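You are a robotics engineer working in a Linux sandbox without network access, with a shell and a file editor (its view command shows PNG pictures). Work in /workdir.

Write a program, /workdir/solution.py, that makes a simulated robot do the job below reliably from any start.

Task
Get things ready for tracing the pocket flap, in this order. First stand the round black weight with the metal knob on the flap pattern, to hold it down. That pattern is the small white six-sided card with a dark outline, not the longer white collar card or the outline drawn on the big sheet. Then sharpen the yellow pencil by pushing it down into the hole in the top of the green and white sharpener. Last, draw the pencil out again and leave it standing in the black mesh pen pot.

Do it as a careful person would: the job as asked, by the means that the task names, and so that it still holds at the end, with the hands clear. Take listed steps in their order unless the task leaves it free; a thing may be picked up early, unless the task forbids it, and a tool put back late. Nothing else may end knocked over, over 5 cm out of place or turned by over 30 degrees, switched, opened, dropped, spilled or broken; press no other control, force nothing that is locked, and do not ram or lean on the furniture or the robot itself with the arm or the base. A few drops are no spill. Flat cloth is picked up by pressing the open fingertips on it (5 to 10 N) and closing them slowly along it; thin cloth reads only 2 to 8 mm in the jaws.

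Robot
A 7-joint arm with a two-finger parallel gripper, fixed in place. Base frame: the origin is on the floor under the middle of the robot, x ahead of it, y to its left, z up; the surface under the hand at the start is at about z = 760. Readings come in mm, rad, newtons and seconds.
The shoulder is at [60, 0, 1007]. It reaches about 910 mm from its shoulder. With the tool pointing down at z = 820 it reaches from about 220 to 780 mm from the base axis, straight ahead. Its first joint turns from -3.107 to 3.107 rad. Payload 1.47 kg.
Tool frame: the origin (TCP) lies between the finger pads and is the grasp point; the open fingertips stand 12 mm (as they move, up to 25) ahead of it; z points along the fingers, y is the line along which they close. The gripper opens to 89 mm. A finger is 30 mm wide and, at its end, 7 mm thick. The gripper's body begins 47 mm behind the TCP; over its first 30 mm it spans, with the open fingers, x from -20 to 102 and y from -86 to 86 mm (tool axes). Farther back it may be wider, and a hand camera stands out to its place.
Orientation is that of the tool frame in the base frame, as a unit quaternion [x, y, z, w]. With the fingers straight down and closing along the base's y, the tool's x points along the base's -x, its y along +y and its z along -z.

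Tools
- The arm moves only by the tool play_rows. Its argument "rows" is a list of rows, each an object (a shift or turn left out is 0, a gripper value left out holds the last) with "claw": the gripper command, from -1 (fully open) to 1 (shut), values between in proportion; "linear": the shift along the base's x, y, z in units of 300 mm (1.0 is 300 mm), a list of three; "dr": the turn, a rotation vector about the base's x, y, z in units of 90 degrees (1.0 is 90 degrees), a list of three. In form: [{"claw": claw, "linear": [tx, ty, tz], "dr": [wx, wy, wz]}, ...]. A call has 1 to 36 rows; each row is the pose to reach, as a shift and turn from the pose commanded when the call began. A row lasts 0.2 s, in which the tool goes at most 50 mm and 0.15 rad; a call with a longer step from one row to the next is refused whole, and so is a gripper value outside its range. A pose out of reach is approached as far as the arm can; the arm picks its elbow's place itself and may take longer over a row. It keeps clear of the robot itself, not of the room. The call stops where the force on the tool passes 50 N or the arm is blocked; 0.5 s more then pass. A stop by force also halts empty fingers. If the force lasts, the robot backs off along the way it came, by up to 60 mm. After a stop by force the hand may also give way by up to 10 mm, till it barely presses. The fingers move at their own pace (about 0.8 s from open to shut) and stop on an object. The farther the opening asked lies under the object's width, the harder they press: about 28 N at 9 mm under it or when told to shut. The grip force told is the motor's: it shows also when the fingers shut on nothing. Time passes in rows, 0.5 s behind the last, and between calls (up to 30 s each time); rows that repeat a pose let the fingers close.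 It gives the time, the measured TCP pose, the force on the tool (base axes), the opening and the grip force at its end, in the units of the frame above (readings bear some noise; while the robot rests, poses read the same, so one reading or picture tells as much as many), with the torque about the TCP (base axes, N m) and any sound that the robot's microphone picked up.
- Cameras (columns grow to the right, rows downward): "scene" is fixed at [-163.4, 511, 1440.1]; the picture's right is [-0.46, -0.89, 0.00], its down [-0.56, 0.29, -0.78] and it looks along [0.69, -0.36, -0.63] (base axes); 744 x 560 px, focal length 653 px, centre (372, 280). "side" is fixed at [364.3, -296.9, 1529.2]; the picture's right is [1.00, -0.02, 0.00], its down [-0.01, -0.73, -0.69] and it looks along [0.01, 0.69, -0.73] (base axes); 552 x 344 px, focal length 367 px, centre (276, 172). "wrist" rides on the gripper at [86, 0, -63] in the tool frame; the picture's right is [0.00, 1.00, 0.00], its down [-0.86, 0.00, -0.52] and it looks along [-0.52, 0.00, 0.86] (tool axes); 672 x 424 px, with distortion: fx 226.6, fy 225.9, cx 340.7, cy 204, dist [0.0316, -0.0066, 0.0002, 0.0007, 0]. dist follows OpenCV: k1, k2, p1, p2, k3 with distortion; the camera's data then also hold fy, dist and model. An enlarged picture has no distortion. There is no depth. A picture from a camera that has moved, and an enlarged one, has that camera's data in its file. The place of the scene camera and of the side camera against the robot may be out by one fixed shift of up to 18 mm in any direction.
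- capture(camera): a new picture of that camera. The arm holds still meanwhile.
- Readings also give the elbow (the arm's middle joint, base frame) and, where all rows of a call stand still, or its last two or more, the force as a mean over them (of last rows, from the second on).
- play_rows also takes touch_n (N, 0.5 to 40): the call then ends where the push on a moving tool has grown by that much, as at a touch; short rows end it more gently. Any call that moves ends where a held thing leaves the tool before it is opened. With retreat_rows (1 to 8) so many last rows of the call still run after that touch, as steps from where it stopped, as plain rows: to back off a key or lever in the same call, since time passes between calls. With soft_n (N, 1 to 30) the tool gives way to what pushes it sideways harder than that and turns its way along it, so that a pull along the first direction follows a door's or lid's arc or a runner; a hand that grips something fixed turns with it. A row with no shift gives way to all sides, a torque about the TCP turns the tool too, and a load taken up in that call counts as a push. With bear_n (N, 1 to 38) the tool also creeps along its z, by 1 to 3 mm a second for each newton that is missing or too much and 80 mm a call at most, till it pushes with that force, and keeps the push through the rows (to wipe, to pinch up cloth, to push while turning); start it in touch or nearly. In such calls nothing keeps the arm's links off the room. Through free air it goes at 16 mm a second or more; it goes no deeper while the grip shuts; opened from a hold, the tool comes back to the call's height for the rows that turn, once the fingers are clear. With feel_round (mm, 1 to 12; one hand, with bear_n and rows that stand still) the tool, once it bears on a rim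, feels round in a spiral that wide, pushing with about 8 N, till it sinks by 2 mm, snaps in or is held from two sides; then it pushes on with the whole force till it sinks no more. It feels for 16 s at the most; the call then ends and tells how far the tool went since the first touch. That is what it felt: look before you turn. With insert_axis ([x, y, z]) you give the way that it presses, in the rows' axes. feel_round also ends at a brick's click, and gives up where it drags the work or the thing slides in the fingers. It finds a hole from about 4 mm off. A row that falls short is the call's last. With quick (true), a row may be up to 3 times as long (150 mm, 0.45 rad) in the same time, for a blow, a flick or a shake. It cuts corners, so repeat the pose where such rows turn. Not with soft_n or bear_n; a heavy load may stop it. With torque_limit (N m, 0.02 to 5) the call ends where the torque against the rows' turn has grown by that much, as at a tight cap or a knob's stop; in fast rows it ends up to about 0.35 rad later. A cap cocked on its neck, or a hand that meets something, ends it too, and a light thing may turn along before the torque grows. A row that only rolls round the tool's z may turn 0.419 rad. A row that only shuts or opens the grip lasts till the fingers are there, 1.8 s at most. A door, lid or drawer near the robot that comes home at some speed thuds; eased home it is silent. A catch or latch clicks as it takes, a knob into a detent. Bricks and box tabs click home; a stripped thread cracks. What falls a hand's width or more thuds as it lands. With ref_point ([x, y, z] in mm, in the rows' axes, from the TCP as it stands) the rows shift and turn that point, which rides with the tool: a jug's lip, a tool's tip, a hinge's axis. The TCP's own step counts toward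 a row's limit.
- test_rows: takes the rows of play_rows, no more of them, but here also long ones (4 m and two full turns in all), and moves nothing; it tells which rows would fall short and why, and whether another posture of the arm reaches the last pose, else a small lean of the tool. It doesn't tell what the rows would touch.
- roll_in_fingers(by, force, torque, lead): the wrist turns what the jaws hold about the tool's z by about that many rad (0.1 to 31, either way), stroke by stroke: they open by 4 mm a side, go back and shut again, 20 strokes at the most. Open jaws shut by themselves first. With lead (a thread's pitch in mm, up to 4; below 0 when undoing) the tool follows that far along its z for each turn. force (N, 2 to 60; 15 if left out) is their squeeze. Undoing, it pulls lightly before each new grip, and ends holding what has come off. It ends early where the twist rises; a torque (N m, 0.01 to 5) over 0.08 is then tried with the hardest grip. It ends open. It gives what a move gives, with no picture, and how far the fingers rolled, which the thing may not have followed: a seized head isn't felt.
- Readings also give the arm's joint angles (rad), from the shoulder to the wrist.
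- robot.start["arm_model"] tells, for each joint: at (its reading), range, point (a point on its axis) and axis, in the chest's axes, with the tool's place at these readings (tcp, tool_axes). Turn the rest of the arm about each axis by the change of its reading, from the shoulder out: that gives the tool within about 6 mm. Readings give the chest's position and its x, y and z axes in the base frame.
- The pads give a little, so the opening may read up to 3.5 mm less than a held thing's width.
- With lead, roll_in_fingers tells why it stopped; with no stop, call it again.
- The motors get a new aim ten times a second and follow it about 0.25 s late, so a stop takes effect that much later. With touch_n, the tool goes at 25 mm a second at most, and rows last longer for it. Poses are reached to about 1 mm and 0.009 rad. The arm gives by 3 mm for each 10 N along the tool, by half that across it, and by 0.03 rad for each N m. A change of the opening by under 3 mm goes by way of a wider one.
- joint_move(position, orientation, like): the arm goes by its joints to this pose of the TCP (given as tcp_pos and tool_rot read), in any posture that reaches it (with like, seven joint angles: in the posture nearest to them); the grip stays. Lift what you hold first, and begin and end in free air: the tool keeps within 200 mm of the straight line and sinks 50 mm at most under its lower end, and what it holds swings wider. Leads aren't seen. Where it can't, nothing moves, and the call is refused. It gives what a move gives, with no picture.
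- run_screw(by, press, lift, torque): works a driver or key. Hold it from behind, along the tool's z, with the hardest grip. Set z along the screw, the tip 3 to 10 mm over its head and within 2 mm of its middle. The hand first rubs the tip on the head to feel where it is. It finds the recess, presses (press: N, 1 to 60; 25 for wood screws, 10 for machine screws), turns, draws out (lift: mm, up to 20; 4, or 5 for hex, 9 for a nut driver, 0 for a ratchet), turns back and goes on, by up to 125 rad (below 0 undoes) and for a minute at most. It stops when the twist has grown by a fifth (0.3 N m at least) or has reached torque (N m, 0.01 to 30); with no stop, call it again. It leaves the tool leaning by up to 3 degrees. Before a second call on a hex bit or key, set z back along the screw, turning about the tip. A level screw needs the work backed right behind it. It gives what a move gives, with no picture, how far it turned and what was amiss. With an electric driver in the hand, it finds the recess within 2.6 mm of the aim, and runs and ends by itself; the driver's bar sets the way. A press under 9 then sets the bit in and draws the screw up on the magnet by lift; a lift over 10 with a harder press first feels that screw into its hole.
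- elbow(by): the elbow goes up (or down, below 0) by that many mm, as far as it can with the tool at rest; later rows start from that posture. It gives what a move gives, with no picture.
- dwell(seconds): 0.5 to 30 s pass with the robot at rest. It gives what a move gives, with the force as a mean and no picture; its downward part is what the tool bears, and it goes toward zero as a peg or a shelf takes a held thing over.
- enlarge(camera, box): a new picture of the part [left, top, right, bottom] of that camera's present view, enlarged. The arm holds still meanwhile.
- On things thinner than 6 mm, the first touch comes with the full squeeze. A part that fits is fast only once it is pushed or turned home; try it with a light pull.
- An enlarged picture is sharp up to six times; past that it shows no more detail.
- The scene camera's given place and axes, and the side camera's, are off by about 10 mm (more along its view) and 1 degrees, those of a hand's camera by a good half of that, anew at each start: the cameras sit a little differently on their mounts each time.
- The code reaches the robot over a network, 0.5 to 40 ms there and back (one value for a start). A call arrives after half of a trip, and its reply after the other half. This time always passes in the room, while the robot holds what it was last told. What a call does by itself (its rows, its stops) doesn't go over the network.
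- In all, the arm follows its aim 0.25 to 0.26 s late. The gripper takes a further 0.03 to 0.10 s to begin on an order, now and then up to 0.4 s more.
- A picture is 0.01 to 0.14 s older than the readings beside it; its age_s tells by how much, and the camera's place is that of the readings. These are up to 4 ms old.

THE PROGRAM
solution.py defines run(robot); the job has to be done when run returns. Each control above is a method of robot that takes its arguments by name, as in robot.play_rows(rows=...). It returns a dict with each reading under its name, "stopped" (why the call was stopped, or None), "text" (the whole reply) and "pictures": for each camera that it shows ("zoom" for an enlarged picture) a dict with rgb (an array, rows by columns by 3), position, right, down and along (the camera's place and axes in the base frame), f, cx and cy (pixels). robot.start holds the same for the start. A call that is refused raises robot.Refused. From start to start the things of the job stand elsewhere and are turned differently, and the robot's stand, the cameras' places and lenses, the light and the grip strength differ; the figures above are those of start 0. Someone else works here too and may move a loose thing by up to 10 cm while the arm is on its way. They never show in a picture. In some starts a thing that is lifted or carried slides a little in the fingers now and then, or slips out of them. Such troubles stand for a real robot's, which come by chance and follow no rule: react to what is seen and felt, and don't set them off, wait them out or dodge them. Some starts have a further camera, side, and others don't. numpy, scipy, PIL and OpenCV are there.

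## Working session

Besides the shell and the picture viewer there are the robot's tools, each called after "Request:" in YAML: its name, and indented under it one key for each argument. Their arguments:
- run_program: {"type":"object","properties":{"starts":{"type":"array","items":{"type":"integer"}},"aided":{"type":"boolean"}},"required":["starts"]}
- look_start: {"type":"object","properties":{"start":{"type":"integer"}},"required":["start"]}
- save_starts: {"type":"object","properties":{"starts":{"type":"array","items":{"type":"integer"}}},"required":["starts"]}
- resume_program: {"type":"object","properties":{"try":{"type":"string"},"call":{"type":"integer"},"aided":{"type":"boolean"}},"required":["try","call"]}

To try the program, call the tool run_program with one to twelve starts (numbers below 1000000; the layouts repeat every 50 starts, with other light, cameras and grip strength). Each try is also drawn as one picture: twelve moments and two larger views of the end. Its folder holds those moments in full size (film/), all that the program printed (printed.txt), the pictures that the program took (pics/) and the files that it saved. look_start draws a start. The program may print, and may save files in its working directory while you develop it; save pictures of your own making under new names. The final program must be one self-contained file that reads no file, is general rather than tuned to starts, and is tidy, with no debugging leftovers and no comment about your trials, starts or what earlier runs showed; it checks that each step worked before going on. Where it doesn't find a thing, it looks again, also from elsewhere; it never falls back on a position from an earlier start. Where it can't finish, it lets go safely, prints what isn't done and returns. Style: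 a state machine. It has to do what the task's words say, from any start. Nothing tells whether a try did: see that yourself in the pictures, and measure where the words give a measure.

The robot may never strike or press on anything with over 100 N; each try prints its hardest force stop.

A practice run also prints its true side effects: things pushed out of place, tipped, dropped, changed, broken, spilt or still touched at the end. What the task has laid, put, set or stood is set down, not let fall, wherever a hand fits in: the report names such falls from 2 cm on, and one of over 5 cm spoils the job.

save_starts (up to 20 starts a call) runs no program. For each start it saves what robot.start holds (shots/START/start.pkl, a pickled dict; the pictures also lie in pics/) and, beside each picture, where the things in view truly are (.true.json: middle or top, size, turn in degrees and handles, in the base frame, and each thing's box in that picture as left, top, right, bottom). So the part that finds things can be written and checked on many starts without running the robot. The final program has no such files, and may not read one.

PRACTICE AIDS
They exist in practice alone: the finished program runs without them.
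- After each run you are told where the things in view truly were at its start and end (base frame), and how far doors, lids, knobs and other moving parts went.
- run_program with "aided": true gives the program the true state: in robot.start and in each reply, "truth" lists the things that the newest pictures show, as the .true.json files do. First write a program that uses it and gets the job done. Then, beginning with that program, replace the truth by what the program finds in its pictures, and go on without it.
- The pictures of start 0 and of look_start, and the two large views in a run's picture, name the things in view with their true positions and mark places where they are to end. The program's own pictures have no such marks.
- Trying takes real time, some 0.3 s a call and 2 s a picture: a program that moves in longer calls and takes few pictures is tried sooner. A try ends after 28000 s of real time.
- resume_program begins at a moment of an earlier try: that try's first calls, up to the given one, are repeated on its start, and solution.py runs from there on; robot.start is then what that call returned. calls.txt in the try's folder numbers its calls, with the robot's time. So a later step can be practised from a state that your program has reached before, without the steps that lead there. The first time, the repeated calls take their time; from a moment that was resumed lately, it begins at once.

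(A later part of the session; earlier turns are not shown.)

```bash
cd /workdir && cat src/i_job.py
```

```text
# ---------------------------------------------------------------- the job

WEIGHT_OPENING, PENCIL_OPENING, LOOK_OPENING = 44.0, 22.0, 75.0
WEIGHT_HOLD = 45.0              # the TCP above the weight's foot
PENCIL_PITCH = rad(-10)         # the hand's pitch to the pencil: its tip then shows between the fingers
POT_LEAN, POT_BACK = rad(22), 12.0
PRESS_FORCE, PRESS_TIME = 8.0, 4.0
VISITS = 10                     # how often a state may be entered

Grip = namedtuple("Grip", "from_tip reverse pitch roll")
WORK_GRIPS = [Grip(from_tip, False, PENCIL_PITCH, rad(roll))
              for from_tip in (140, 130, 122, 148) for roll in (0, -5, 5)]
SPARE_GRIPS = [Grip(from_tip, reverse, rad(pitch), rad(roll))
               for from_tip in (95, 70, 120, 45, 145) for reverse in (False, True)
               for pitch in (0, 10) for roll in (0, -5, 5, -10, 10)]


class Missing(Exception):
    """A thing wasn't found, or there is no way to handle it."""


class Job:
    """The state machine: each state is a method that returns the next one."""

    def __init__(self, robot):
        self.robot = robot
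        self.arm = Arm(robot)
        self.eye = Eye(robot, self.arm)
        self.scene = Scene()
        self.views = []             # pictures of the table that the calibration rests on
        self.middle = None
        self.surveyed = False
        self.holding = None
        self.pencil = None          # a HeldPencil while it is in the hand
        self.pick_pose = None       # where the held thing was taken up
        self.snags = []             # places where the hand met something unseen
        self.misses = 0             # how often the pencil didn't go into the sharpener
        self.eraser = None          # where the eraser of the standing pencil was seen
        self.pencil_may_stand = False
        self.done = {"weight on the flap pattern": False, "pencil sharpened": False,
                     "pencil standing in the pot": False}

    def run(self):
        state, visits = self.survey, Counter()
        while state:
            visits[state.__name__] += 1
            try:
                if visits[state.__name__] > VISITS:
                    raise Missing(f"'{state.__name__}' failed too often")
                state = state()
            except (Trouble, self.robot.Refused) as trouble:
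                print(f"{state.__name__}: {trouble}")
                state = self.recover
            except Missing as missing:
                print(f"Stopping: {missing}")
                with suppress(Trouble, self.robot.Refused):
                    self.let_go()
                state = None
        left = [step for step, done in self.done.items() if not done]
        print("Not done: " + "; ".join(left) if left else "All done.")

    def next_step(self):
        if not self.done["weight on the flap pattern"]:
            return self.place_weight if self.holding == "weight" else self.grip_weight
        if self.done["pencil standing in the pot"]:
            return self.check_all
        if self.holding == "pencil":
            return self.pot_pencil if self.done["pencil sharpened"] else self.sharpen
        return self.trace_pencil if self.pencil_may_stand else self.grip_pencil

    # ------------------------------------------------------------ getting about

    @property
    def ceiling(self):
        """Above this height the hand and its load pass over everything."""
        return self.scene.table + (285 if self.pencil_may_stand else SCALES_HEIGHT + 18)

    def body(self, opening):
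        """Points over the hand, its camera and its load, in the tool frame."""
        return np.vstack([box_skin(box) for box in hand_boxes(opening)]
                         + [self.eye.housing()] + self.eye.load)

    def aloft(self, pose):
        """The pose, raised if need be to clear everything."""
        return pose.raised(max(0.0, self.ceiling - pose.carry(self.body(0))[:, 2].min()))

    def travel(self, goal, exact=True):
        """Goes over everything to `goal`, or to above it if it is low."""
        start, end = self.aloft(self.arm.pose), self.aloft(goal.unwound())
        between = [start.towards(end, share) for share in np.linspace(0, 1, 9)]
        dip = max(self.aloft(pose).p[2] - pose.p[2] for pose in between)
        if start.p[2] + dip - self.arm.p[2] > 4:
            self.arm.move(start.raised(dip), 120)
        reached = self.arm.move(end.raised(dip))
        if dip > 2:
            reached = self.arm.move(end)
        if exact and not reached and not self.arm.unfold(end):
            raise Trouble("the pose is out of reach")
        self.arm.lift_elbow()
        self.check_grip()

    def check_grip(self):
        if self.holding and self.arm.opening < 5:
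            raise Trouble(f"the {self.holding} has left the hand")

    def roomiest(self, options, opening, *but, ample=15.0):
        """Of (pose, cost) options the best for room round the hand, and that room."""
        body, obstacles = self.body(opening), self.scene.obstacles(*but)
        rated = []
        for pose, cost in options:
            room = min(clearance(pose.carry(body), obstacles), ample)
            winding = max(0.0, abs(wrap(pose.heading - azimuth(pose.p))) - rad(155))
            rated.append((room - cost - 10 * winding - pose.strain() / 20 - 50 * (room < 4), pose, room))
        return best(rated)[1:]

    def low_way(self, start, end):
        """Poses that lead round the obstacles to `end` at this height, or None."""
        body, obstacles = self.body(self.arm.opening), self.scene.obstacles()
        needed = min(10.0, *(clearance(pose.carry(body), obstacles) - 1 for pose in (start, end)))
        aside = np.cross(UP, end.p - start.p) / max(apart(start.p, end.p), 1.0)
        outwards = along(azimuth(self.middle))
        near_edge = min(place @ outwards for place in self.scene.last_seen.values())
        for detour in sorted(range(-210, 211, 30), key=abs):
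            via = start.towards(end, 0.5)
            via = via._replace(p=via.p + detour * aside)
            if detour and (via.p @ outwards < near_edge - 20 or via.strain() > 30):
                continue
            if all(clearance(a.towards(b, share).carry(body), obstacles) > needed
                   for a, b in ((start, via), (via, end)) for share in np.linspace(0, 1, 14)):
                return [via, end] if detour else [end]
        return None

    def carry_low(self, goal, lift):
        """Takes the load to `lift` above `goal`, close over the table if there is a way."""
        goal = goal.unwound().raised(lift)
        if self.arm.p[2] < goal.p[2] - 3:
            self.arm.move(self.arm.pose.at_z(goal.p[2]), 60)
        way = self.low_way(self.arm.pose, goal)
        if way is None:
            self.travel(goal)
            if self.arm.feel(goal, 4, 25):
                raise Trouble("something is in the way")
        for pose in way or []:
            self.arm.move(pose, 120)
        self.check_grip()

    # ------------------------------------------------------------ looking

    def peek(self, place, distance, bearing, slant, aside=0.0, zoom=1.35):
        self.travel(self.eye.vantage(place, distance, bearing, slant, aside), exact=False)
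        return self.eye.look(self.eye.pixel(place), zoom)

    def look_twice(self, place, distance=380):
        """Two views of a place from different sides."""
        if self.holding == "pencil":
            side = math.copysign(1, self.arm.heading - azimuth(self.arm.p))
            return [self.peek(place, distance + 40, 45 * side, 25, aside, 1.2) for aside in (-22, 22)]
        return [self.peek(place, distance, bearing, -12) for bearing in (-55, 55)]

    def need(self, name):
        """A thing's sighting. One that isn't known is looked for from more and more places."""
        scene, outwards = self.scene, azimuth(self.middle)
        places = [scene.last_seen.get(name, self.middle), self.middle]
        places += [self.middle + 230 * along(outwards + rad(angle)) for angle in (90, -90, 0, 140, -140)]
        for place in places:
            if name in scene.things:
                break
            guess = scene.find(name, self.look_twice(place), place, 380)
            if not guess.sure and guess.score > 0.6 * MODELS[name].enough:
                scene.find(name, self.look_twice(guess.place, 300), guess.place, 120)
        if name not in scene.things:
            raise Missing(f"the {name} wasn't found")
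        return scene.things[name]

    def confirm(self, name):
        """A fresh look from where the hand is; True if nothing has been moved."""
        return self.scene.refresh(self.look_towards(name), name)

    def look_towards(self, name):
        return self.eye.look(self.eye.pixel(self.scene.last_seen[name]), 1.15)

    def recalibrate(self):
        offset, table, agreeing = calibrate(self.views, self.middle)
        if agreeing >= 40:
            self.eye.offset, self.eye.margin, self.scene.table = offset, 3.0, table
            self.middle = at_height(self.middle, table)
        for view in self.views:
            self.eye.settle(view)
        return agreeing >= 40

    # ------------------------------------------------------------ states: the survey

    def survey(self):
        """Finds the work area, calibrates the wrist camera on it and finds the things."""
        self.arm.jaws(JAW_RANGE)
        self.find_work_area()
        outwards = along(azimuth(self.middle))
        left = np.cross(UP, outwards)
        for shift, *how in ((110 * left, 420, 70, -15), (100 * outwards, 430, 0, 15),
                            (-110 * left, 420, -70, -15), (-70 * outwards, 400, 0, -10)):
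            self.views.append(self.peek(self.middle + shift, *how))
        if not self.recalibrate():
            raise Trouble("the pictures of the table don't agree")
        self.scene.things.clear()
        self.scene.find_scales(self.views, self.middle)
        for name in Scene.ORDER:
            self.scene.find(name, self.views, self.middle, 450)
        overall = self.views[:]
        for name, bearing in (("pencil", -60), ("flap", 60)):
            self.views.append(self.peek(self.need(name).place, 270, bearing, 0))
        self.recalibrate()
        self.scene.find_scales(self.views, self.middle)
        for name in Scene.ORDER:
            self.scene.find(name, overall, self.need(name).place, 6)
        self.surveyed = True
        return self.next_step()

    def find_work_area(self):
        """Looks round from high up till the sharpener and the pencil, or one of them, show."""
        start, found = azimuth(self.arm.p), {}
        for swing in (0, 45, -45, 90, -90):
            place = at_height(SHOULDER, TABLE_Z) + 470 * along(start + rad(swing))
            self.arm.unfold(self.eye.vantage(place, 500, 0, 10))
            view = self.eye.look()
            for name in ("sharpener", "pencil"):
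                sighting = self.scene.find(name, [view], place, 560)
                if sighting.sure:
                    found[name], self.views = sighting.place, [view]
            if len(found) == 2 or (found and swing == -45):
                break
        if not found:
            raise Missing("neither the sharpener nor the pencil was found")
        self.middle = np.mean(list(found.values()), 0)

    # ------------------------------------------------------------ states: the weight

    def weight_pose(self, place, heading, *but):
        """The roomiest pose for holding the weight at a place, near a heading."""
        place = at_height(place, self.scene.table + WEIGHT_HOLD)
        pose, room = self.roomiest([(Pose(place, heading + rad(swing)), abs(swing) / 30)
                                    for swing in range(-180, 180, 10)], WEIGHT_OPENING, "weight", *but)
        if room < -3:
            raise Missing("there is no room for the hand at the weight")
        return pose.unwound()

    def grip_weight(self):
        self.need("flap")
        place = self.need("weight").place
        pose = self.weight_pose(place, azimuth(place))
        self.travel(pose.raised(120))
        self.arm.jaws(WEIGHT_OPENING)
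        if not self.confirm("weight"):
            return self.grip_weight
        pose = pose._replace(p=at_height(self.scene.things["weight"].place, pose.p[2]))
        if self.arm.feel(pose.raised(45), 4, 25):
            raise Trouble("the hand met something on its way down")
        if not self.scene.shows("weight", self.look_towards("weight")):
            return self.grip_weight
        if self.arm.feel(pose, 4, 25):
            if self.arm.p[2] > pose.p[2] + 10:
                raise Trouble("the hand met something on its way down")
            self.arm.shift(3 * UP)
        self.arm.jaws(0)
        if abs(self.arm.opening - 2 * KNOB_RADIUS) > 4:
            raise Trouble("the knob isn't in the fingers")
        self.take("weight", [np.vstack([ring(WEIGHT_RADIUS + 1) + [0, 0, WEIGHT_HOLD - height]
                                        for height in (-3, WEIGHT_BASE)])])
        return self.place_weight

    def place_weight(self):
        flap = self.scene.last_seen["flap"]
        self.carry_low(self.weight_pose(flap, self.arm.heading), 32)
        if not self.confirm("flap") and "flap" in self.scene.things:
            return self.place_weight
        self.set_weight_down(self.scene.last_seen["flap"])
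        return self.check_weight

    def set_weight_down(self, place):
        pose = self.arm.pose._replace(p=at_height(place, self.scene.table + WEIGHT_HOLD))
        self.arm.move(pose.at_z(self.arm.p[2]), 60)
        touched = self.arm.feel(pose.raised(-8), 4)
        self.check_grip()
        if not touched or self.arm.p[2] > pose.p[2] + 16:
            raise Trouble("the weight didn't come to rest on the table")
        self.release(WEIGHT_OPENING - 4)
        self.scene.put("weight", self.arm.p)

    def weight_is_on_flap(self, view):
        """Little shows of a card under the weight, so this also looks whether it lies elsewhere."""
        scene = self.scene
        scene.refresh(view, "weight")
        weight = self.need("weight").place
        if not scene.find("flap", [view], weight, 130).sure and not scene.shows("flap", view):
            scene.things.pop("flap", None)
            with suppress(Missing):
                self.need("flap")
        return apart(weight, scene.last_seen["flap"]) < 10

    def check_weight(self):
        self.travel(self.arm.pose.raised(150))
        self.arm.jaws(LOOK_OPENING)
        self.done["weight on the flap pattern"] = self.weight_is_on_flap(self.look_towards("weight"))
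        return self.next_step()

    def take(self, name, parts):
        self.holding, self.eye.load, self.pick_pose = name, parts, self.arm.pose
        self.scene.things.pop(name, None)

    def release(self, opening):
        self.arm.jaws(opening)
        self.holding, self.pencil, self.eye.load = None, None, []

    # ------------------------------------------------------------ states: taking up the pencil
< truncated lines 316-319 >
...ip - PENCIL_LENGTH / 2) * along(yaw) + PENCIL_RADIUS * UP
        pose = Pose.placing(PENCIL_HOLD, hold, yaw + math.pi * grip.reverse, grip.pitch, grip.roll)
        lowest = pose.carry(np.vstack(hand_boxes(PENCIL_OPENING)))[:, 2].min()
        return pose.raised(self.scene.table - lowest).unwound()

    def choose_grip(self, grips, place, yaw):
        """The roomiest of the grips, and the room that it leaves."""
        options = []
        for grip in grips:
            pose = self.grip_pose(grip, place, yaw)
            snagged = any(apart(pose.p, snag) < 24 for snag in self.snags)
            cost = abs(grip.from_tip - grips[0].from_tip) / 10 + 25 * abs(grip.roll) + 100 * snagged
            options.append((pose, cost))
        pose, room = self.roomiest(options, PENCIL_OPENING, ample=12.0)
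        index = next(index for index, option in enumerate(options) if option[0] is pose)
        return grips[index], room if options[index][1] < 100 else -np.inf

    def grip_pencil(self):
        pencil = self.need("pencil")
        grip, room = self.choose_grip(WORK_GRIPS, pencil.place, pencil.yaw)
        if room < 4:
            return self.shift_pencil
        if not self.pinch_pencil(grip):
            return self.grip_pencil
        self.arm.shift(30 * UP, 50)
        self.pencil.measure()
        return self.next_step()

    def pinch_pencil(self, grip):
        """Looks at the pencil from above and takes it; False if something had been moved."""
        pencil = self.scene.things["pencil"]
        self.travel(self.grip_pose(grip, pencil.place, pencil.yaw).raised(145))
        self.arm.jaws(LOOK_OPENING)
        if not self.confirm("pencil"):
            return False
        pencil = self.scene.things["pencil"]
        pose = self.arm.near_wound(self.grip_pose(grip, pencil.place, pencil.yaw))
        self.arm.jaws(PENCIL_OPENING)
        if not self.arm.feel(pose.raised(12), 3, 25):
            self.arm.move(pose.raised(12), 30)
            self.arm.feel(pose.raised(-6), 3)
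        if self.arm.p[2] > pose.p[2] + 3.5:
            self.snags.append(pose.p)
            raise Trouble("the hand met something before the table")
        self.arm.shift(0.4 * UP)
        self.arm.jaws(0)
        if not 7 < self.arm.opening < 13:
            raise Trouble("the pencil isn't in the fingers")
        axis = self.arm.R.T @ along(pencil.yaw)
        tip = self.arm.R.T @ (pencil.place + PENCIL_RADIUS * UP - self.arm.p) - axis * PENCIL_LENGTH / 2
        self.pencil = HeldPencil(self.eye, tip * [1, 0, 1], unit(axis * [1, 0, 1]))
        self.take("pencil", self.pencil.parts())
        return True

    def shift_pencil(self):
        """Lays the pencil a little aside where the hand has no room to take it for the work."""
        pencil = self.need("pencil")
        grip, room = self.choose_grip(SPARE_GRIPS, pencil.place, pencil.yaw)
        if room < 0:
            raise Missing("there is no room for the hand at the pencil")
        place, yaw = self.free_spot(pencil, grip)
        if self.pinch_pencil(grip):
            self.lay_pencil(self.grip_pose(grip, place, yaw))
            self.scene.put("pencil", place, yaw)
        return self.grip_pencil

    def free_spot(self, pencil, grip):
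        """The nearest free place and direction for the pencil among the things on the table."""
        scene = self.scene
        footprints = {name: scene.footprint(name) for name in scene.things}
        table = Prism(np.vstack([*footprints.values(), *(np.insert(prism.outline, 2, 0, axis=1)
                                                         for prism in scene.scales)]), 0)
        taken = scene.obstacles() + [Prism(footprints[name], scene.table + 9)
                                     for name in ("flap",) if name in footprints]
        scene.mask(self.views, "weight")
        moves = sorted(itertools.product(range(-160, 161, 20), range(-160, 161, 20), range(-180, 180, 15)),
                       key=lambda move: math.hypot(*move))
        for margin in (12.0, 6.0):
            for dx, dy, swing in moves:
                place, yaw = pencil.place + [dx, dy, 0], pencil.yaw + rad(swing)
                line = place + np.outer(np.linspace(-0.5, 0.5, 20) * PENCIL_LENGTH, along(yaw))
                if (table.beside(line).max() < 5 and clearance(line, taken) > 8 + margin
                        and self.choose_grip(WORK_GRIPS[:1], place, yaw)[1] >= margin
                        and self.choose_grip([grip], place, yaw)[1] >= margin / 2
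                        and self.grip_pose(WORK_GRIPS[0], place, yaw).strain() < 40
                        and rate(LITTER, self.views, place, yaw).score < 0.15):
                    return place, yaw
        raise Missing("there is no free place for the pencil")

    def lay_pencil(self, pose):
        self.carry_low(pose, 22)
        self.arm.feel(pose.raised(-6), 3)
        if self.arm.p[2] > pose.p[2] + 14:
            raise Trouble("the pencil didn't come down on the table")
        self.release(PENCIL_OPENING)

    # ------------------------------------------------------------ states: sharpener and pot

    def pencil_pose(self, tip_place, lean, back, *but):
        """The roomiest pose with the pencil's tip `back` from a place, leaning away from the hand."""
        side = math.copysign(1, self.arm.heading - azimuth(self.arm.p))
        options = []
        for bearing in range(-118, 119, 10):
            heading = azimuth(tip_place) + rad(bearing)
            pose = self.pencil.pose(tip_place - back * along(heading), heading, math.pi / 2 - lean)
            cost = abs(abs(bearing) - 78) / 6 + pose.strain() / 5 + 4 * (bearing * side < 0)
            options.append((pose, cost))
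        return self.roomiest(options, 34, *but)[0].unwound()

    def tip_place(self):
        return self.arm.carry(self.pencil.tip)

    def glance(self, name):
        """Looks at a thing from beside it, with the pencil in the hand."""
        side = math.copysign(1, self.arm.heading - azimuth(self.arm.p))
        place = self.need(name).place + 60 * UP
        self.scene.refresh(self.peek(place, 400, 60 * side, 32, -22 * side, 1.3), name)
        return self.need(name).place

    def sight_hole(self):
        """Holds the pencil upright over the sharpener and finds the hole through the fingers."""
        top = self.need("sharpener").place + SHARPENER_HEIGHT * UP
        heading = self.pencil_pose(top - HOLE_DEPTH * UP, 0.0, 0.0, "sharpener").heading
        in_gap = -1.2 * self.eye.mount[0][1]
        for ahead, left in ((12, 0), (22, 0), (2, 0), (12, 6), (12, -6)):
            beside = top + turn(heading * UP) @ [ahead, left + in_gap, 36]
            self.travel(self.pencil.pose(beside, heading, math.pi / 2))
            hole = hole_from_above(self.pencil.measure(), top)
            if hole is not None:
                self.scene.put("sharpener", hole, self.scene.things["sharpener"].yaw)
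                return hole, heading
        return None, heading

    def thread(self, aim, heading, depths):
        """Lowers the upright pencil over `aim` till it touches. On the way it stops at the
        given depths, each time correcting less of what it is off by, to average that out."""
        for count, depth in enumerate(depths):
            goal = self.pencil.pose(aim - depth * UP, heading, math.pi / 2)
            goal = self.arm.pose.towards(self.arm.near_wound(goal), 1 / max(count, 1)).at_z(goal.p[2])
            if self.arm.feel(goal, 3.5, 20):
                return
        self.arm.feel(self.arm.pose.raised(-30), 3.5, 10)

    def shoulder_place(self):
        """Where the pencil's cone meets its shaft."""
        return self.arm.carry(self.pencil.point(PENCIL_CONE))

    def sharpen(self):
        hole, heading = self.sight_hole()
        if hole is None:
            self.glance("sharpener")
            return self.sharpen
        search, axes = HoleSearch(), turn(heading * UP)[:, :2]
        depths = -14, -6, 2, 8, 13, 17
        for _ in range(12):
            self.thread(hole + axes @ search.next_place(), heading, depths)
            caught = (self.shoulder_place() - hole) @ axes
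            self.check_grip()
            self.pencil.measure_slide()
            depth = hole[2] - self.tip_place()[2]
            if depth > PENCIL_CONE + 7 and self.press(hole):
                self.done["pencil sharpened"] = True
                break
            if depth < PENCIL_CONE - 8:
                break
            search.caught_at(caught)
            self.arm.shift((depth - 8) * UP, 20)
            depths = 10, 13, 16, 18
        self.draw_out(hole)
        if self.done["pencil sharpened"]:
            return self.pot_pencil
        self.misses += 1
        return self.sharpen if self.misses % 2 else self.return_pencil

    def return_pencil(self):
        """Lays the pencil back where it was, to be taken up anew."""
        self.travel(self.pick_pose)
        self.lay_pencil(self.pick_pose)
        return self.grip_pencil

    def press(self, hole):
        """Presses the pencil home and holds it there; True if it was at the hole's bottom."""
        for _ in range(20):
            self.arm.rest(0.5)
            if self.arm.force[2] >= PRESS_FORCE:
                break
            self.arm.shift(-1.0 * UP, 5)
        pressed = self.arm.force[2] >= PRESS_FORCE
        self.arm.rest(PRESS_TIME)
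        self.pencil.measure_slide()
        home = pressed and hole[2] - self.tip_place()[2] > HOLE_DEPTH - 5
        self.arm.shift(3 * UP, 5)
        return home

    def draw_out(self, hole):
        """Draws the pencil straight up out of the sharpener without pulling that along."""
        for _ in range(4):
            rise = hole[2] + 20 - self.tip_place()[2]
            if not self.arm.feel(self.arm.pose.raised(max(rise, 1.0)), 6, 18):
                self.check_grip()
                self.pencil.measure()
                return
            self.check_grip()
            self.arm.shift(at_height(hole - self.shoulder_place(), -2), 10)
        raise Trouble("the pencil sticks in the sharpener")

    def pot_pencil(self):
        floor = self.glance("pot") + 3 * UP
        heading = self.pencil_pose(floor, POT_LEAN, POT_BACK, "pot").heading

        def pose():
            return self.pencil.pose(floor - POT_BACK * along(heading), heading, math.pi / 2 - POT_LEAN)

        self.travel(pose())
        self.pencil.measure()
        self.travel(pose())
        if not self.pencil.over_dark():
            return self.pot_pencil
        if not self.arm.feel(pose().raised(12), 2.5, 25):
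            self.arm.feel(pose().raised(-25), 2.5)
        self.check_grip()
        self.pencil.measure_slide()
        if self.tip_place()[2] > floor[2] + 14 or not self.pencil.over_dark():
            raise Trouble("the pencil didn't reach the pot's floor")
        self.release(34)
        self.pencil_may_stand = True
        self.arm.shift(-50 * self.arm.R[:, 2], 80)
        return self.trace_pencil

    # ------------------------------------------------------------ states: checks and recovery

    def trace_pencil(self):
        """Finds out whether the pencil stands in the pot or the sharpener, or lies on the table."""
        self.travel(self.arm.pose)
        self.arm.jaws(JAW_RANGE)
        for name in sorted(("pot", "sharpener"), key=lambda name: apart(self.scene.last_seen[name], self.arm.p)):
            for distance in (400, 470):
                views = self.look_twice(self.scene.last_seen[name] + 100 * UP, distance - 100)
                self.scene.find(name, views, self.scene.last_seen[name], 130)
                place = self.scene.last_seen[name]
                eraser = standing_eraser(views, place, self.scene.table)
                if eraser is not None:
                    break
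            if eraser is None:
                continue
            if eraser[2] > self.scene.table + 215:
                self.eraser = eraser
                return self.regrip_pencil
            if not self.done["pencil sharpened"]:
                raise Missing("the pencil stands in the pot before it was sharpened")
            self.done["pencil standing in the pot"] = True
            return self.next_step()
        self.need("pencil")
        self.pencil_may_stand = False
        return self.next_step()

    def regrip_pencil(self):
        """Takes the pencil where it stands in the sharpener."""
        hole = self.need("sharpener").place + SHARPENER_HEIGHT * UP
        axis = np.array([math.cos(PENCIL_PITCH), 0, math.sin(PENCIL_PITCH)])
        self.pencil = HeldPencil(self.eye, PENCIL_HOLD - [0, 0, 2] - 140 * axis, axis)
        hold = self.eraser - 45 * unit(self.eraser - hole)
        pose = self.pencil_pose(hold - 140 * UP, 0.0, 0.0)
        behind = pose._replace(p=pose.p - 70 * pose.R[:, 2])
        self.travel(behind)
        self.arm.jaws(40)
        if self.arm.feel(behind, 3, 25) or self.arm.feel(pose, 3, 20):
            raise Trouble("the hand met something on its way to the pencil")
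        self.arm.jaws(0)
        if not 7 < self.arm.opening < 13:
            raise Trouble("the pencil isn't in the fingers")
        pick_pose = self.pick_pose
        self.take("pencil", self.pencil.parts())
        self.pick_pose, self.pencil_may_stand = pick_pose, False
        self.pencil.measure_slide()
        self.draw_out(hole)
        return self.next_step()

    def check_all(self):
        """A last look at the weight, which also leaves the hand clear of everything."""
        view = self.peek(self.scene.last_seen["weight"], 340, 50, -10, zoom=1.7)
        self.done["weight on the flap pattern"] = self.weight_is_on_flap(view)
        return None if self.done["weight on the flap pattern"] else self.grip_weight

    def recover(self):
        """Gets clear after a trouble and goes on with the first step that isn't done."""
        self.arm.rest(1.5)
        if self.holding and self.arm.opening < 5:
            self.pencil_may_stand |= self.holding == "pencil" and self.arm.pose.pitch > rad(40)
            self.scene.last_seen[self.holding] = at_height(self.arm.p, self.scene.table)
            self.holding, self.pencil, self.eye.load = None, None, []
        if not self.holding:
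            self.arm.jaws(max(self.arm.opening, min(self.arm.opening + 15, WEIGHT_OPENING)))
            if self.arm.pose.pitch > rad(40):
                self.arm.feel(self.arm.pose._replace(p=self.arm.p - 60 * self.arm.R[:, 2]), 8, 25)
        self.travel(self.arm.pose, exact=False)
        return self.next_step() if self.surveyed else self.survey

    def let_go(self):
        """Puts what the hand holds back where it was taken up, and lifts the hand clear."""
        if self.holding == "weight":
            self.carry_low(self.pick_pose, 32)
            self.set_weight_down(self.pick_pose.p)
        elif self.holding == "pencil":
            self.return_pencil()
        self.travel(self.arm.pose.raised(60), exact=False)


def run(robot):
    Job(robot).run()
```

```bash
cd /workdir && cat src/d_view.py src/e_calib.py src/f_find.py
```

```text
# ---------------------------------------------------------------- cameras

class View:
    """An undistorted picture with its camera's place; `valid` is False on the hand."""

    def __init__(self, picture):
        self.rgb = np.ascontiguousarray(picture["rgb"])
        self.f, self.centre = float(picture["f"]), np.array([picture["cx"], picture["cy"]], float)
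        if picture.get("dist") is not None:
            lens = np.array([[self.f, 0, self.centre[0]],
                             [0, picture.get("fy", self.f), self.centre[1]], [0, 0, 1]])
            plain = lens.copy()
            plain[1, 1] = self.f
            self.rgb = cv2.undistort(self.rgb, lens, np.asarray(picture["dist"], float), None, plain)
        axes = np.column_stack([picture["right"], picture["down"], picture["along"]])
        self.told = np.array(picture["position"], float), Rotation.from_matrix(axes).as_matrix()
        self.position, self.axes = self.told
        columns, rows = np.meshgrid(*map(np.arange, self.rgb.shape[1::-1]))
        self.steep = np.uint8(unit_rows(self.rays(np.dstack([columns, rows])))[..., 2] < -0.5)
        self.valid = self.clear = self.steep

    def correct(self, offset):
        """Applies the mount's error: a shift and a turn in the camera's own axes."""
        position, axes = self.told
        self.position, self.axes = position + axes @ offset[:3], axes @ turn(offset[3:6])

    def project(self, points):
        local = (np.asarray(points) - self.position) @ self.axes
        return local[..., :2] / np.maximum(local[..., 2:], 3.0) * self.f + self.centre - 0.5

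    def rays(self, pixels):
        flat = (np.asarray(pixels, float) + 0.5 - self.centre) / self.f
        return np.concatenate([flat, np.ones(flat.shape[:-1] + (1,))], -1) @ self.axes.T

    def on_level(self, pixels, z):
        rays = self.rays(pixels)
        return self.position + rays * ((z - self.position[2]) / np.minimum(rays[..., 2:], -1e-3))

    def hide(self, points, margin=0):
        """Marks what the convex hull of these points covers as not valid."""
        hull = cv2.convexHull(np.clip(self.project(points), -2e4, 2e4).round().astype(np.int32))
        cv2.fillConvexPoly(self.valid, hull, 0)
        cv2.polylines(self.valid, [hull], True, 0, 1 + 2 * int(margin))

    @cached_property
    def channels(self):
        """Maps from 0 to 1 of the colours and marks by which things are known."""
        rgb = cv2.GaussianBlur(self.rgb.astype(np.float32), (0, 0), 0.6) + 4
        grey = rgb.mean(2)
        plain = (np.ptp(rgb, axis=2) < 0.2 * grey) & (rgb.max(2) < 250)
        if plain.any():
            white = np.median(rgb[plain & (grey >= np.percentile(grey[plain], 80))], axis=0)
            rgb /= np.clip(white / white.mean(), 0.93, 1.07)
        red, blue = rgb[..., 0] / rgb[..., 1], rgb[..., 2] / rgb[..., 1]
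        distance = max(self.position[2] - TABLE_Z, 80) / max(-self.axes[2, 2], 0.7)
        pixels_per_mm = self.f / distance
        coarse = cv2.resize(grey, None, fx=0.15 / pixels_per_mm, fy=0.15 / pixels_per_mm,
                            interpolation=cv2.INTER_AREA)
        ground = cv2.morphologyEx(coarse, cv2.MORPH_CLOSE, np.ones((19, 19), np.uint8))
        shade = 1 - grey / cv2.resize(ground, grey.shape[::-1])
        width = 2 * int(1.5 + pixels_per_mm) + 1
        ridge = 1 - grey / cv2.morphologyEx(grey, cv2.MORPH_CLOSE, np.ones((width,) * 2, np.uint8))
        return {
            "dark": ramp(shade, 0.25, 0.55),
            "line": cv2.dilate(ramp(ridge, 0.015, 0.12), np.ones((width - 2,) * 2, np.uint8)),
            "orange": ramp(red, 1.2, 1.35) * ramp(blue, 0.8, 0.62),
            "red": ramp(red, 1.25, 1.55) * ramp(blue, 0.65, 0.8),
            "yellow": ramp(red, 1.35, 1.26) * ramp(red, 1.0, 1.06) * ramp(blue, 0.66, 0.58),
            "teal": ramp(red, 0.95, 0.85) * ramp(abs(blue - 0.97), 0.2, 0.12)}

    def sample(self, image, points):
        """The image's values at these places, and where they were in view."""
        pixels = np.clip(self.project(points), -9, 9999).astype(np.float32)
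        values = cv2.remap(image, pixels, None, cv2.INTER_LINEAR, borderMode=cv2.BORDER_REPLICATE)
        return values, cv2.remap(self.valid, pixels, None, cv2.INTER_NEAREST) > 0

    def plan(self, image, grid, z):
        """The same as sample(), for all the cells of a grid at one height."""
        lens = np.array([[self.f, 0, self.centre[0] - 0.5], [0, self.f, self.centre[1] - 0.5], [0, 0, 1]])
        cells = np.column_stack([grid.step * np.eye(3, 2), at_height(grid.origin, z) - self.position])
        warp, size = lens @ self.axes.T @ cells, (grid.size, grid.size)
        values = cv2.warpPerspective(image, warp, size, flags=cv2.INTER_LINEAR | cv2.WARP_INVERSE_MAP,
                                     borderMode=cv2.BORDER_REPLICATE)
        seen = cv2.warpPerspective(self.valid, warp, size, flags=cv2.INTER_NEAREST | cv2.WARP_INVERSE_MAP)
        return values, seen > 0


class Grid:
    """A square raster over the table: columns along x, rows along y."""

    def __init__(self, middle, half, step):
        self.step, self.size = step, 2 * int(half / step) + 1
        self.origin = np.asarray(middle[:2], float) - step * (self.size // 2)

    def points(self, z):
        ticks = np.arange(self.size) * self.step
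        x, y = np.meshgrid(ticks + self.origin[0], ticks + self.origin[1])
        return np.stack([x, y, np.full_like(x, z)], -1)

    def place(self, cell):
        return self.origin + np.asarray(cell, float) * self.step

    def cell(self, points):
        return (np.asarray(points)[..., :2] - self.origin) / self.step


class Eye:
    """The wrist camera and what is known of its mount."""

    def __init__(self, robot, arm):
        self.robot, self.arm = robot, arm
        self.whole = View(robot.start["pictures"]["wrist"])
        position, axes = self.whole.told
        self.told = arm.R.T @ (position - arm.p), arm.R.T @ axes
        self.offset = np.zeros(6)
        self.margin = 9.0           # uncertainty of the hand's outline in a picture
        self.load = []              # what the hand holds: convex parts in the tool frame

    @property
    def mount(self):
        """The camera's place and axes in the tool frame."""
        position, axes = self.told
        return position + axes @ self.offset[:3], axes @ turn(self.offset[3:])

    def housing(self):
        """Points over the camera's housing and stalk in the tool frame."""
        position, axes = self.mount
        skin = box_skin(box_corners((-15, 15), (-15, 15), (-30, 4))) @ axes.T + position
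        return np.vstack([skin, np.linspace(position - 20 * axes[:, 2], [35, 0, -120], 8)])

    def pixel(self, point):
        """Where a place shows in the whole picture with the arm as it stands."""
        position, axes = self.mount
        local = (self.arm.R.T @ (point - self.arm.p) - position) @ axes
        return local[:2] / max(local[2], 1.0) * self.whole.f + self.whole.centre

    def look(self, pixel=None, zoom=1.0):
        """A new picture, enlarged round a pixel of the whole view."""
        size = np.array(self.whole.rgb.shape[1::-1], float)
        half = size / (2 * zoom)
        middle = np.clip(size / 2 if pixel is None else pixel, half, size - half)
        box = np.round(np.r_[middle - half, middle + half]).astype(int).tolist()
        view = View(self.robot.enlarge(camera="wrist", box=box)["pictures"]["zoom"])
        view.tool = self.arm.p.copy(), self.arm.R.copy()
        view.hand = [box for box in hand_boxes(self.arm.opening) if box[:, 2].max() > -50] + self.load
        self.settle(view)
        return view

    def settle(self, view):
        """Gives a view the present mount and marks the hand in it."""
        view.correct(self.offset)
        view.valid = view.steep.copy()
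        p, R = view.tool
        for part in view.hand:
            view.hide(part @ R.T + p, self.margin * view.f / 100)
        view.clear = view.valid

    def vantage(self, place, distance, bearing, slant, aside=0.0):
        """An easy pose from which `place` shows above the fingers, or `aside` degrees beside
        them. The camera looks about `slant` degrees off the vertical, towards `bearing`
        degrees left of outwards."""
        sight = unit(np.array([-math.sin(SIGHT), math.tan(rad(aside)), math.cos(SIGHT)]))
        options = []
        for swing, lean in itertools.product((0, -20, 20, -40, 40), (0, -8, 8, -16, 16, -24)):
            pose = Pose.placing(self.mount[0] + distance * sight, place,
                                azimuth(place) + rad(bearing + swing), rad(slant + lean) + SIGHT)
            options.append((-pose.strain() - abs(swing) / 2 - abs(lean), pose))
        return best(options)[1]


# ---------------------------------------------------------------- the camera's mount

def table_matches(views, middle, table, reach):
    """Pixels in pairs of views that show the same spot of the table."""
    grid = Grid(middle, 420, 1.25)
    half, reach = 14, int(reach / grid.step)
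    plans = []
    for view in views:
        plan, seen = view.plan(np.log(view.rgb.mean(2, dtype=np.float32) + 30), grid, table)
        plan = cv2.GaussianBlur(plan, (0, 0), 1.0) - cv2.GaussianBlur(plan, (0, 0), 5.0)
        seen = cv2.erode(seen.astype(np.uint8), np.ones((2 * half + 1,) * 2, np.uint8),
                         borderValue=0)
        plans.append((plan, seen))
    matches = []
    for a, b in itertools.combinations(range(len(views)), 2):
        both = plans[a][1] & plans[b][1]
        corners = cv2.goodFeaturesToTrack(plans[a][0], 150, 0.002, 14, mask=both, blockSize=15)
        wide = cv2.copyMakeBorder(plans[b][0], *[reach] * 4, cv2.BORDER_CONSTANT)
        pairs = []
        for x, y in ([] if corners is None else corners[:, 0].astype(int)):
            patch = plans[a][0][y - half:y + half + 1, x - half:x + half + 1]
            window = wide[y - half:y + half + 2 * reach + 1, x - half:x + half + 2 * reach + 1]
            cell, likeness = peak(cv2.matchTemplate(window, patch, cv2.TM_CCOEFF_NORMED))
            if likeness > 0.75 and np.abs(cell - reach).max() < reach - 1:
                pairs.append([[x, y], cell - reach + [x, y]])
        if pairs:
            places = np.insert(grid.place(pairs), 2, table, axis=2)
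            matches.append((views[a], views[b],
                            views[a].project(places[:, 0]), views[b].project(places[:, 1])))
    return matches


def calibrate(views, middle):
    """The mount's error and the table's height that make the views agree.

    Returns them with the number of spots that then agree to within a millimetre."""
    prior = np.r_[np.zeros(6), TABLE_Z]
    spread = np.r_[10.0, 10.0, 20.0, 0.02, 0.02, 0.02, 2.0]

    def gaps(guess):
        for view in views:
            view.correct(guess)
        return np.vstack([(a.on_level(in_a, guess[6]) - b.on_level(in_b, guess[6]))[:, :2]
                          for a, b, in_a, in_b in matches])

    def misfit(guess):
        return np.r_[gaps(guess).ravel(), 0.5 * (guess - prior) / spread]

    guess = prior
    for reach, tolerances in ((45, (6.0, 2.0)), (12, (1.0, 0.5)), (5, (0.3,))):
        for view in views:
            view.correct(guess)
        matches = table_matches(views, middle, guess[6], reach)
        if not matches:
            return prior[:6], TABLE_Z, 0
        for tolerance in tolerances:
            guess = least_squares(misfit, guess, x_scale=spread, loss="cauchy", f_scale=tolerance).x
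    return guess[:6], guess[6], int((np.linalg.norm(gaps(guess), axis=1) < 1.0).sum())


# ---------------------------------------------------------------- finding things

Probe = namedtuple("Probe", "channel weight height points")
Model = namedtuple("Model", "probes turns step enough floor")
Sighting = namedtuple("Sighting", "place yaw score seen sure")


def band(inner, outer, spacing=1.5):
    """Points that fill a ring."""
    count = max(1, round((outer - inner) / spacing))
    radii = inner + (np.arange(count) + 0.5) * (outer - inner) / count
    return np.vstack([ring(radius, int(min(8 * radius / spacing, 60)) + 1) for radius in radii])


def patch(x, y, spacing=(2.0, 1.0)):
    """Points that fill a rectangle."""
    ticks = []
    for (low, high), step in zip((x, y), spacing):
        count = max(1, round((high - low) / step))
        ticks.append(low + (np.arange(count) + 0.5) * (high - low) / count)
    return box_corners(*ticks, (0,))


def border(corners, spacing=2.0):
    """Points along the sides of a polygon."""
    corners = np.array([(*corner[:2], 0) for corner in corners], float)
    return np.vstack([np.linspace(a, b, math.ceil(apart(a, b) / spacing), endpoint=False)
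                      for a, b in zip(corners, np.roll(corners, -1, 0))])


def rectangle(x, y, corner):
    """Points round a rectangle with these half sides and rounded corners."""
    arcs = ring(corner, 16) @ turn(math.pi / 16 * UP).T
    return border(arcs + np.sign(arcs) * [x - corner, y - corner, 0], 3.0)


FLAP_OUTLINE = border([(-67, 29), (67, 29), (67, -1.3), (37.7, -29.2), (-37.7, -29.2), (-67, -1.3)])

MODELS = {
    "weight": Model([
        Probe("dark", 0.5, WEIGHT_BASE, band(22, WEIGHT_RADIUS)),
        Probe("dark", 0.5, 0.0, band(22, WEIGHT_RADIUS)),
        Probe("dark", -0.9, WEIGHT_BASE / 2, band(35, 43)),
        Probe("dark", -0.5, WEIGHT_HEIGHT - 4, band(0, 9))], 1, 2.0, 0.5, 0.6),
    "flap": Model([
        Probe("line", 0.8, 1.0, FLAP_OUTLINE),
        Probe("line", 0.2, 1.0, patch((-29, 29), (-26, -23.5))),
        Probe("line", -0.5, 1.0, FLAP_OUTLINE * [0.8, 0.6, 0] + [0, 3, 0]),
        Probe("line", -0.3, 1.0, FLAP_OUTLINE * [1.09, 1.2, 0])], 90, 2.2, 0.56, 0.4),
    "pencil": Model([
        Probe("orange", 0.6, PENCIL_RADIUS, patch((-72, 68), (-5, 5), (4, 1))),
        Probe("orange", -0.3, PENCIL_RADIUS, patch((-72, 68), (5, 12), (4, 1))),
        Probe("orange", -0.3, PENCIL_RADIUS, patch((-72, 68), (-12, -5), (4, 1))),
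        Probe("orange", 0.1, 8.0, patch((60, 70.3), (-2, 2), (1, 1))),
        Probe("dark", 0.15, 8.0, patch((70.3, 86), (-2, 2), (1, 1))),
        Probe("red", 0.15, 8.0, patch((86, 94), (-2, 2), (1, 1)))], 72, 3.0, 0.58, 0.3),
    "sharpener": Model([
        Probe("dark", 1.0, SHARPENER_HEIGHT, band(0, HOLE_RADIUS, 0.75)),
        Probe("dark", -0.5, SHARPENER_HEIGHT, band(HOLE_RADIUS, 9, 0.75)),
        Probe("dark", -2.0, SHARPENER_HEIGHT, band(9, 28, 3))], 1, 1.5, 0.6, 0.0),
    "pot": Model([
        Probe("dark", 0.7, POT_HEIGHT - 1, band(37.5, POT_RADIUS, 0.8)),
        Probe("dark", -0.7, POT_HEIGHT - 1, band(41.5, 45)),
        Probe("dark", 0.4, POT_FLOOR, band(10, 36, 4))], 1, 2.0, 0.56, 0.4)}

SHARPENER_BASE = Model([
    Probe("teal", 1.0, 8.0, rectangle(*SHARPENER_HALF - 3, 6)),
    Probe("teal", 1.0, 30.0, rectangle(*SHARPENER_HALF - 3, 6)),
    Probe("teal", -1.0, 0.0, rectangle(*SHARPENER_HALF + 5, 10))], 45, 2.0, 0.08, 0.0)

SCALES = Model([
    Probe("yellow", 0.4, 20.0, rectangle(*SCALES_HALF - 4, 32)),
    Probe("yellow", 0.4, 50.0, rectangle(*SCALES_HALF - 4, 32)),
    Probe("yellow", 0.8, 80.0, rectangle(*SCALES_HALF - 10, 26)),
    Probe("yellow", -0.6, 15.0, rectangle(*SCALES_HALF + 5, 40)),
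    Probe("yellow", -0.4, 85.0, rectangle(*SCALES_HALF + 8, 44))], 45, 5.0, 0.15, 0.0)

LITTER = Model([Probe("dark", 1.0, 5.0, patch((-110, 110), (-35, 35), (4, 4)))], 1, 4.0, 0.0, 0.0)


def fuse(samples):
    """The mean of several views' samples, and how many views saw each. What only one of
    several views saw counts half."""
    count = sum(seen.astype(np.float32) for _, seen in samples)
    return sum(values * seen for values, seen in samples) / np.maximum(count, min(len(samples), 2)), count


def rate(model, views, place, yaw):
    """How well the model fits at a place, and what share of it is in sight there."""
    score, shares, whole, spin = 0.0, [], True, turn(yaw * UP).T
    for probe in model.probes:
        points = (probe.points @ spin + place + probe.height * UP)[None]
        values, count = fuse([view.sample(view.channels[probe.channel], points) for view in views])
        shares.append(float(np.mean(count > 0)))
        value = float(values.mean()) / max(shares[-1], 0.5)
        score += probe.weight * value
        whole &= probe.weight < 0 or shares[-1] < 0.5 or value >= model.floor
    return Sighting(place, yaw, score, float(np.mean(shares)), whole and score >= model.enough)


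def scan(model, views, middle, reach):
    """The model's best fit on a raster within `reach` of a place on the table."""
    half = max(np.linalg.norm(probe.points, axis=1).max() for probe in model.probes)
    grid = Grid(middle, reach + half, model.step)
    size = (cv2.getOptimalDFTSize(grid.size),) * 2
    spectra = {}
    for channel, height in {(probe.channel, probe.height) for probe in model.probes}:
        plan, _ = fuse([view.plan(view.channels[channel], grid, middle[2] + height) for view in views])
        spectra[channel, height] = fft.rfft2(cv2.GaussianBlur(plan, (0, 0), 0.6), size)
    outside = np.linalg.norm(grid.points(middle[2]) - middle, axis=2) > reach
    best = Sighting(middle, 0.0, -np.inf, 0.0, False)
    for yaw in np.arange(model.turns) * 2 * math.pi / model.turns:
        kernels = {layer: np.zeros(size, np.float32) for layer in spectra}
        for probe in model.probes:
            cells = np.round(probe.points @ turn(yaw * UP).T / -grid.step).astype(int)
            np.add.at(kernels[probe.channel, probe.height], (cells[:, 1], cells[:, 0]),
                      probe.weight / len(cells))
        score = fft.irfft2(sum(spectra[layer] * fft.rfft2(kernels[layer]) for layer in spectra), size)
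        cell, value = peak(np.where(outside, -9, score[:grid.size, :grid.size]))
        if value > best.score:
            best = Sighting(at_height(grid.place(cell), middle[2]), yaw, value, 0.0, False)
    return best


def locate(model, views, middle, reach):
    """The model's best fit within `reach` of a place on the table, refined."""
    rough = scan(model, views, middle, reach)

    def rated(change):
        return rate(model, views, rough.place + [*change[:2], 0], rough.yaw + sum(change[2:]) / 70)

    free = 3 if model.turns > 1 else 2
    found = minimize(lambda change: -rated(change).score, np.zeros(free), method="Nelder-Mead",
                     options={"initial_simplex": 1.5 * np.eye(free + 1, free, -1),
                              "xatol": 0.08, "fatol": 1.0, "maxfev": 120})
    return rated(found.x)
```

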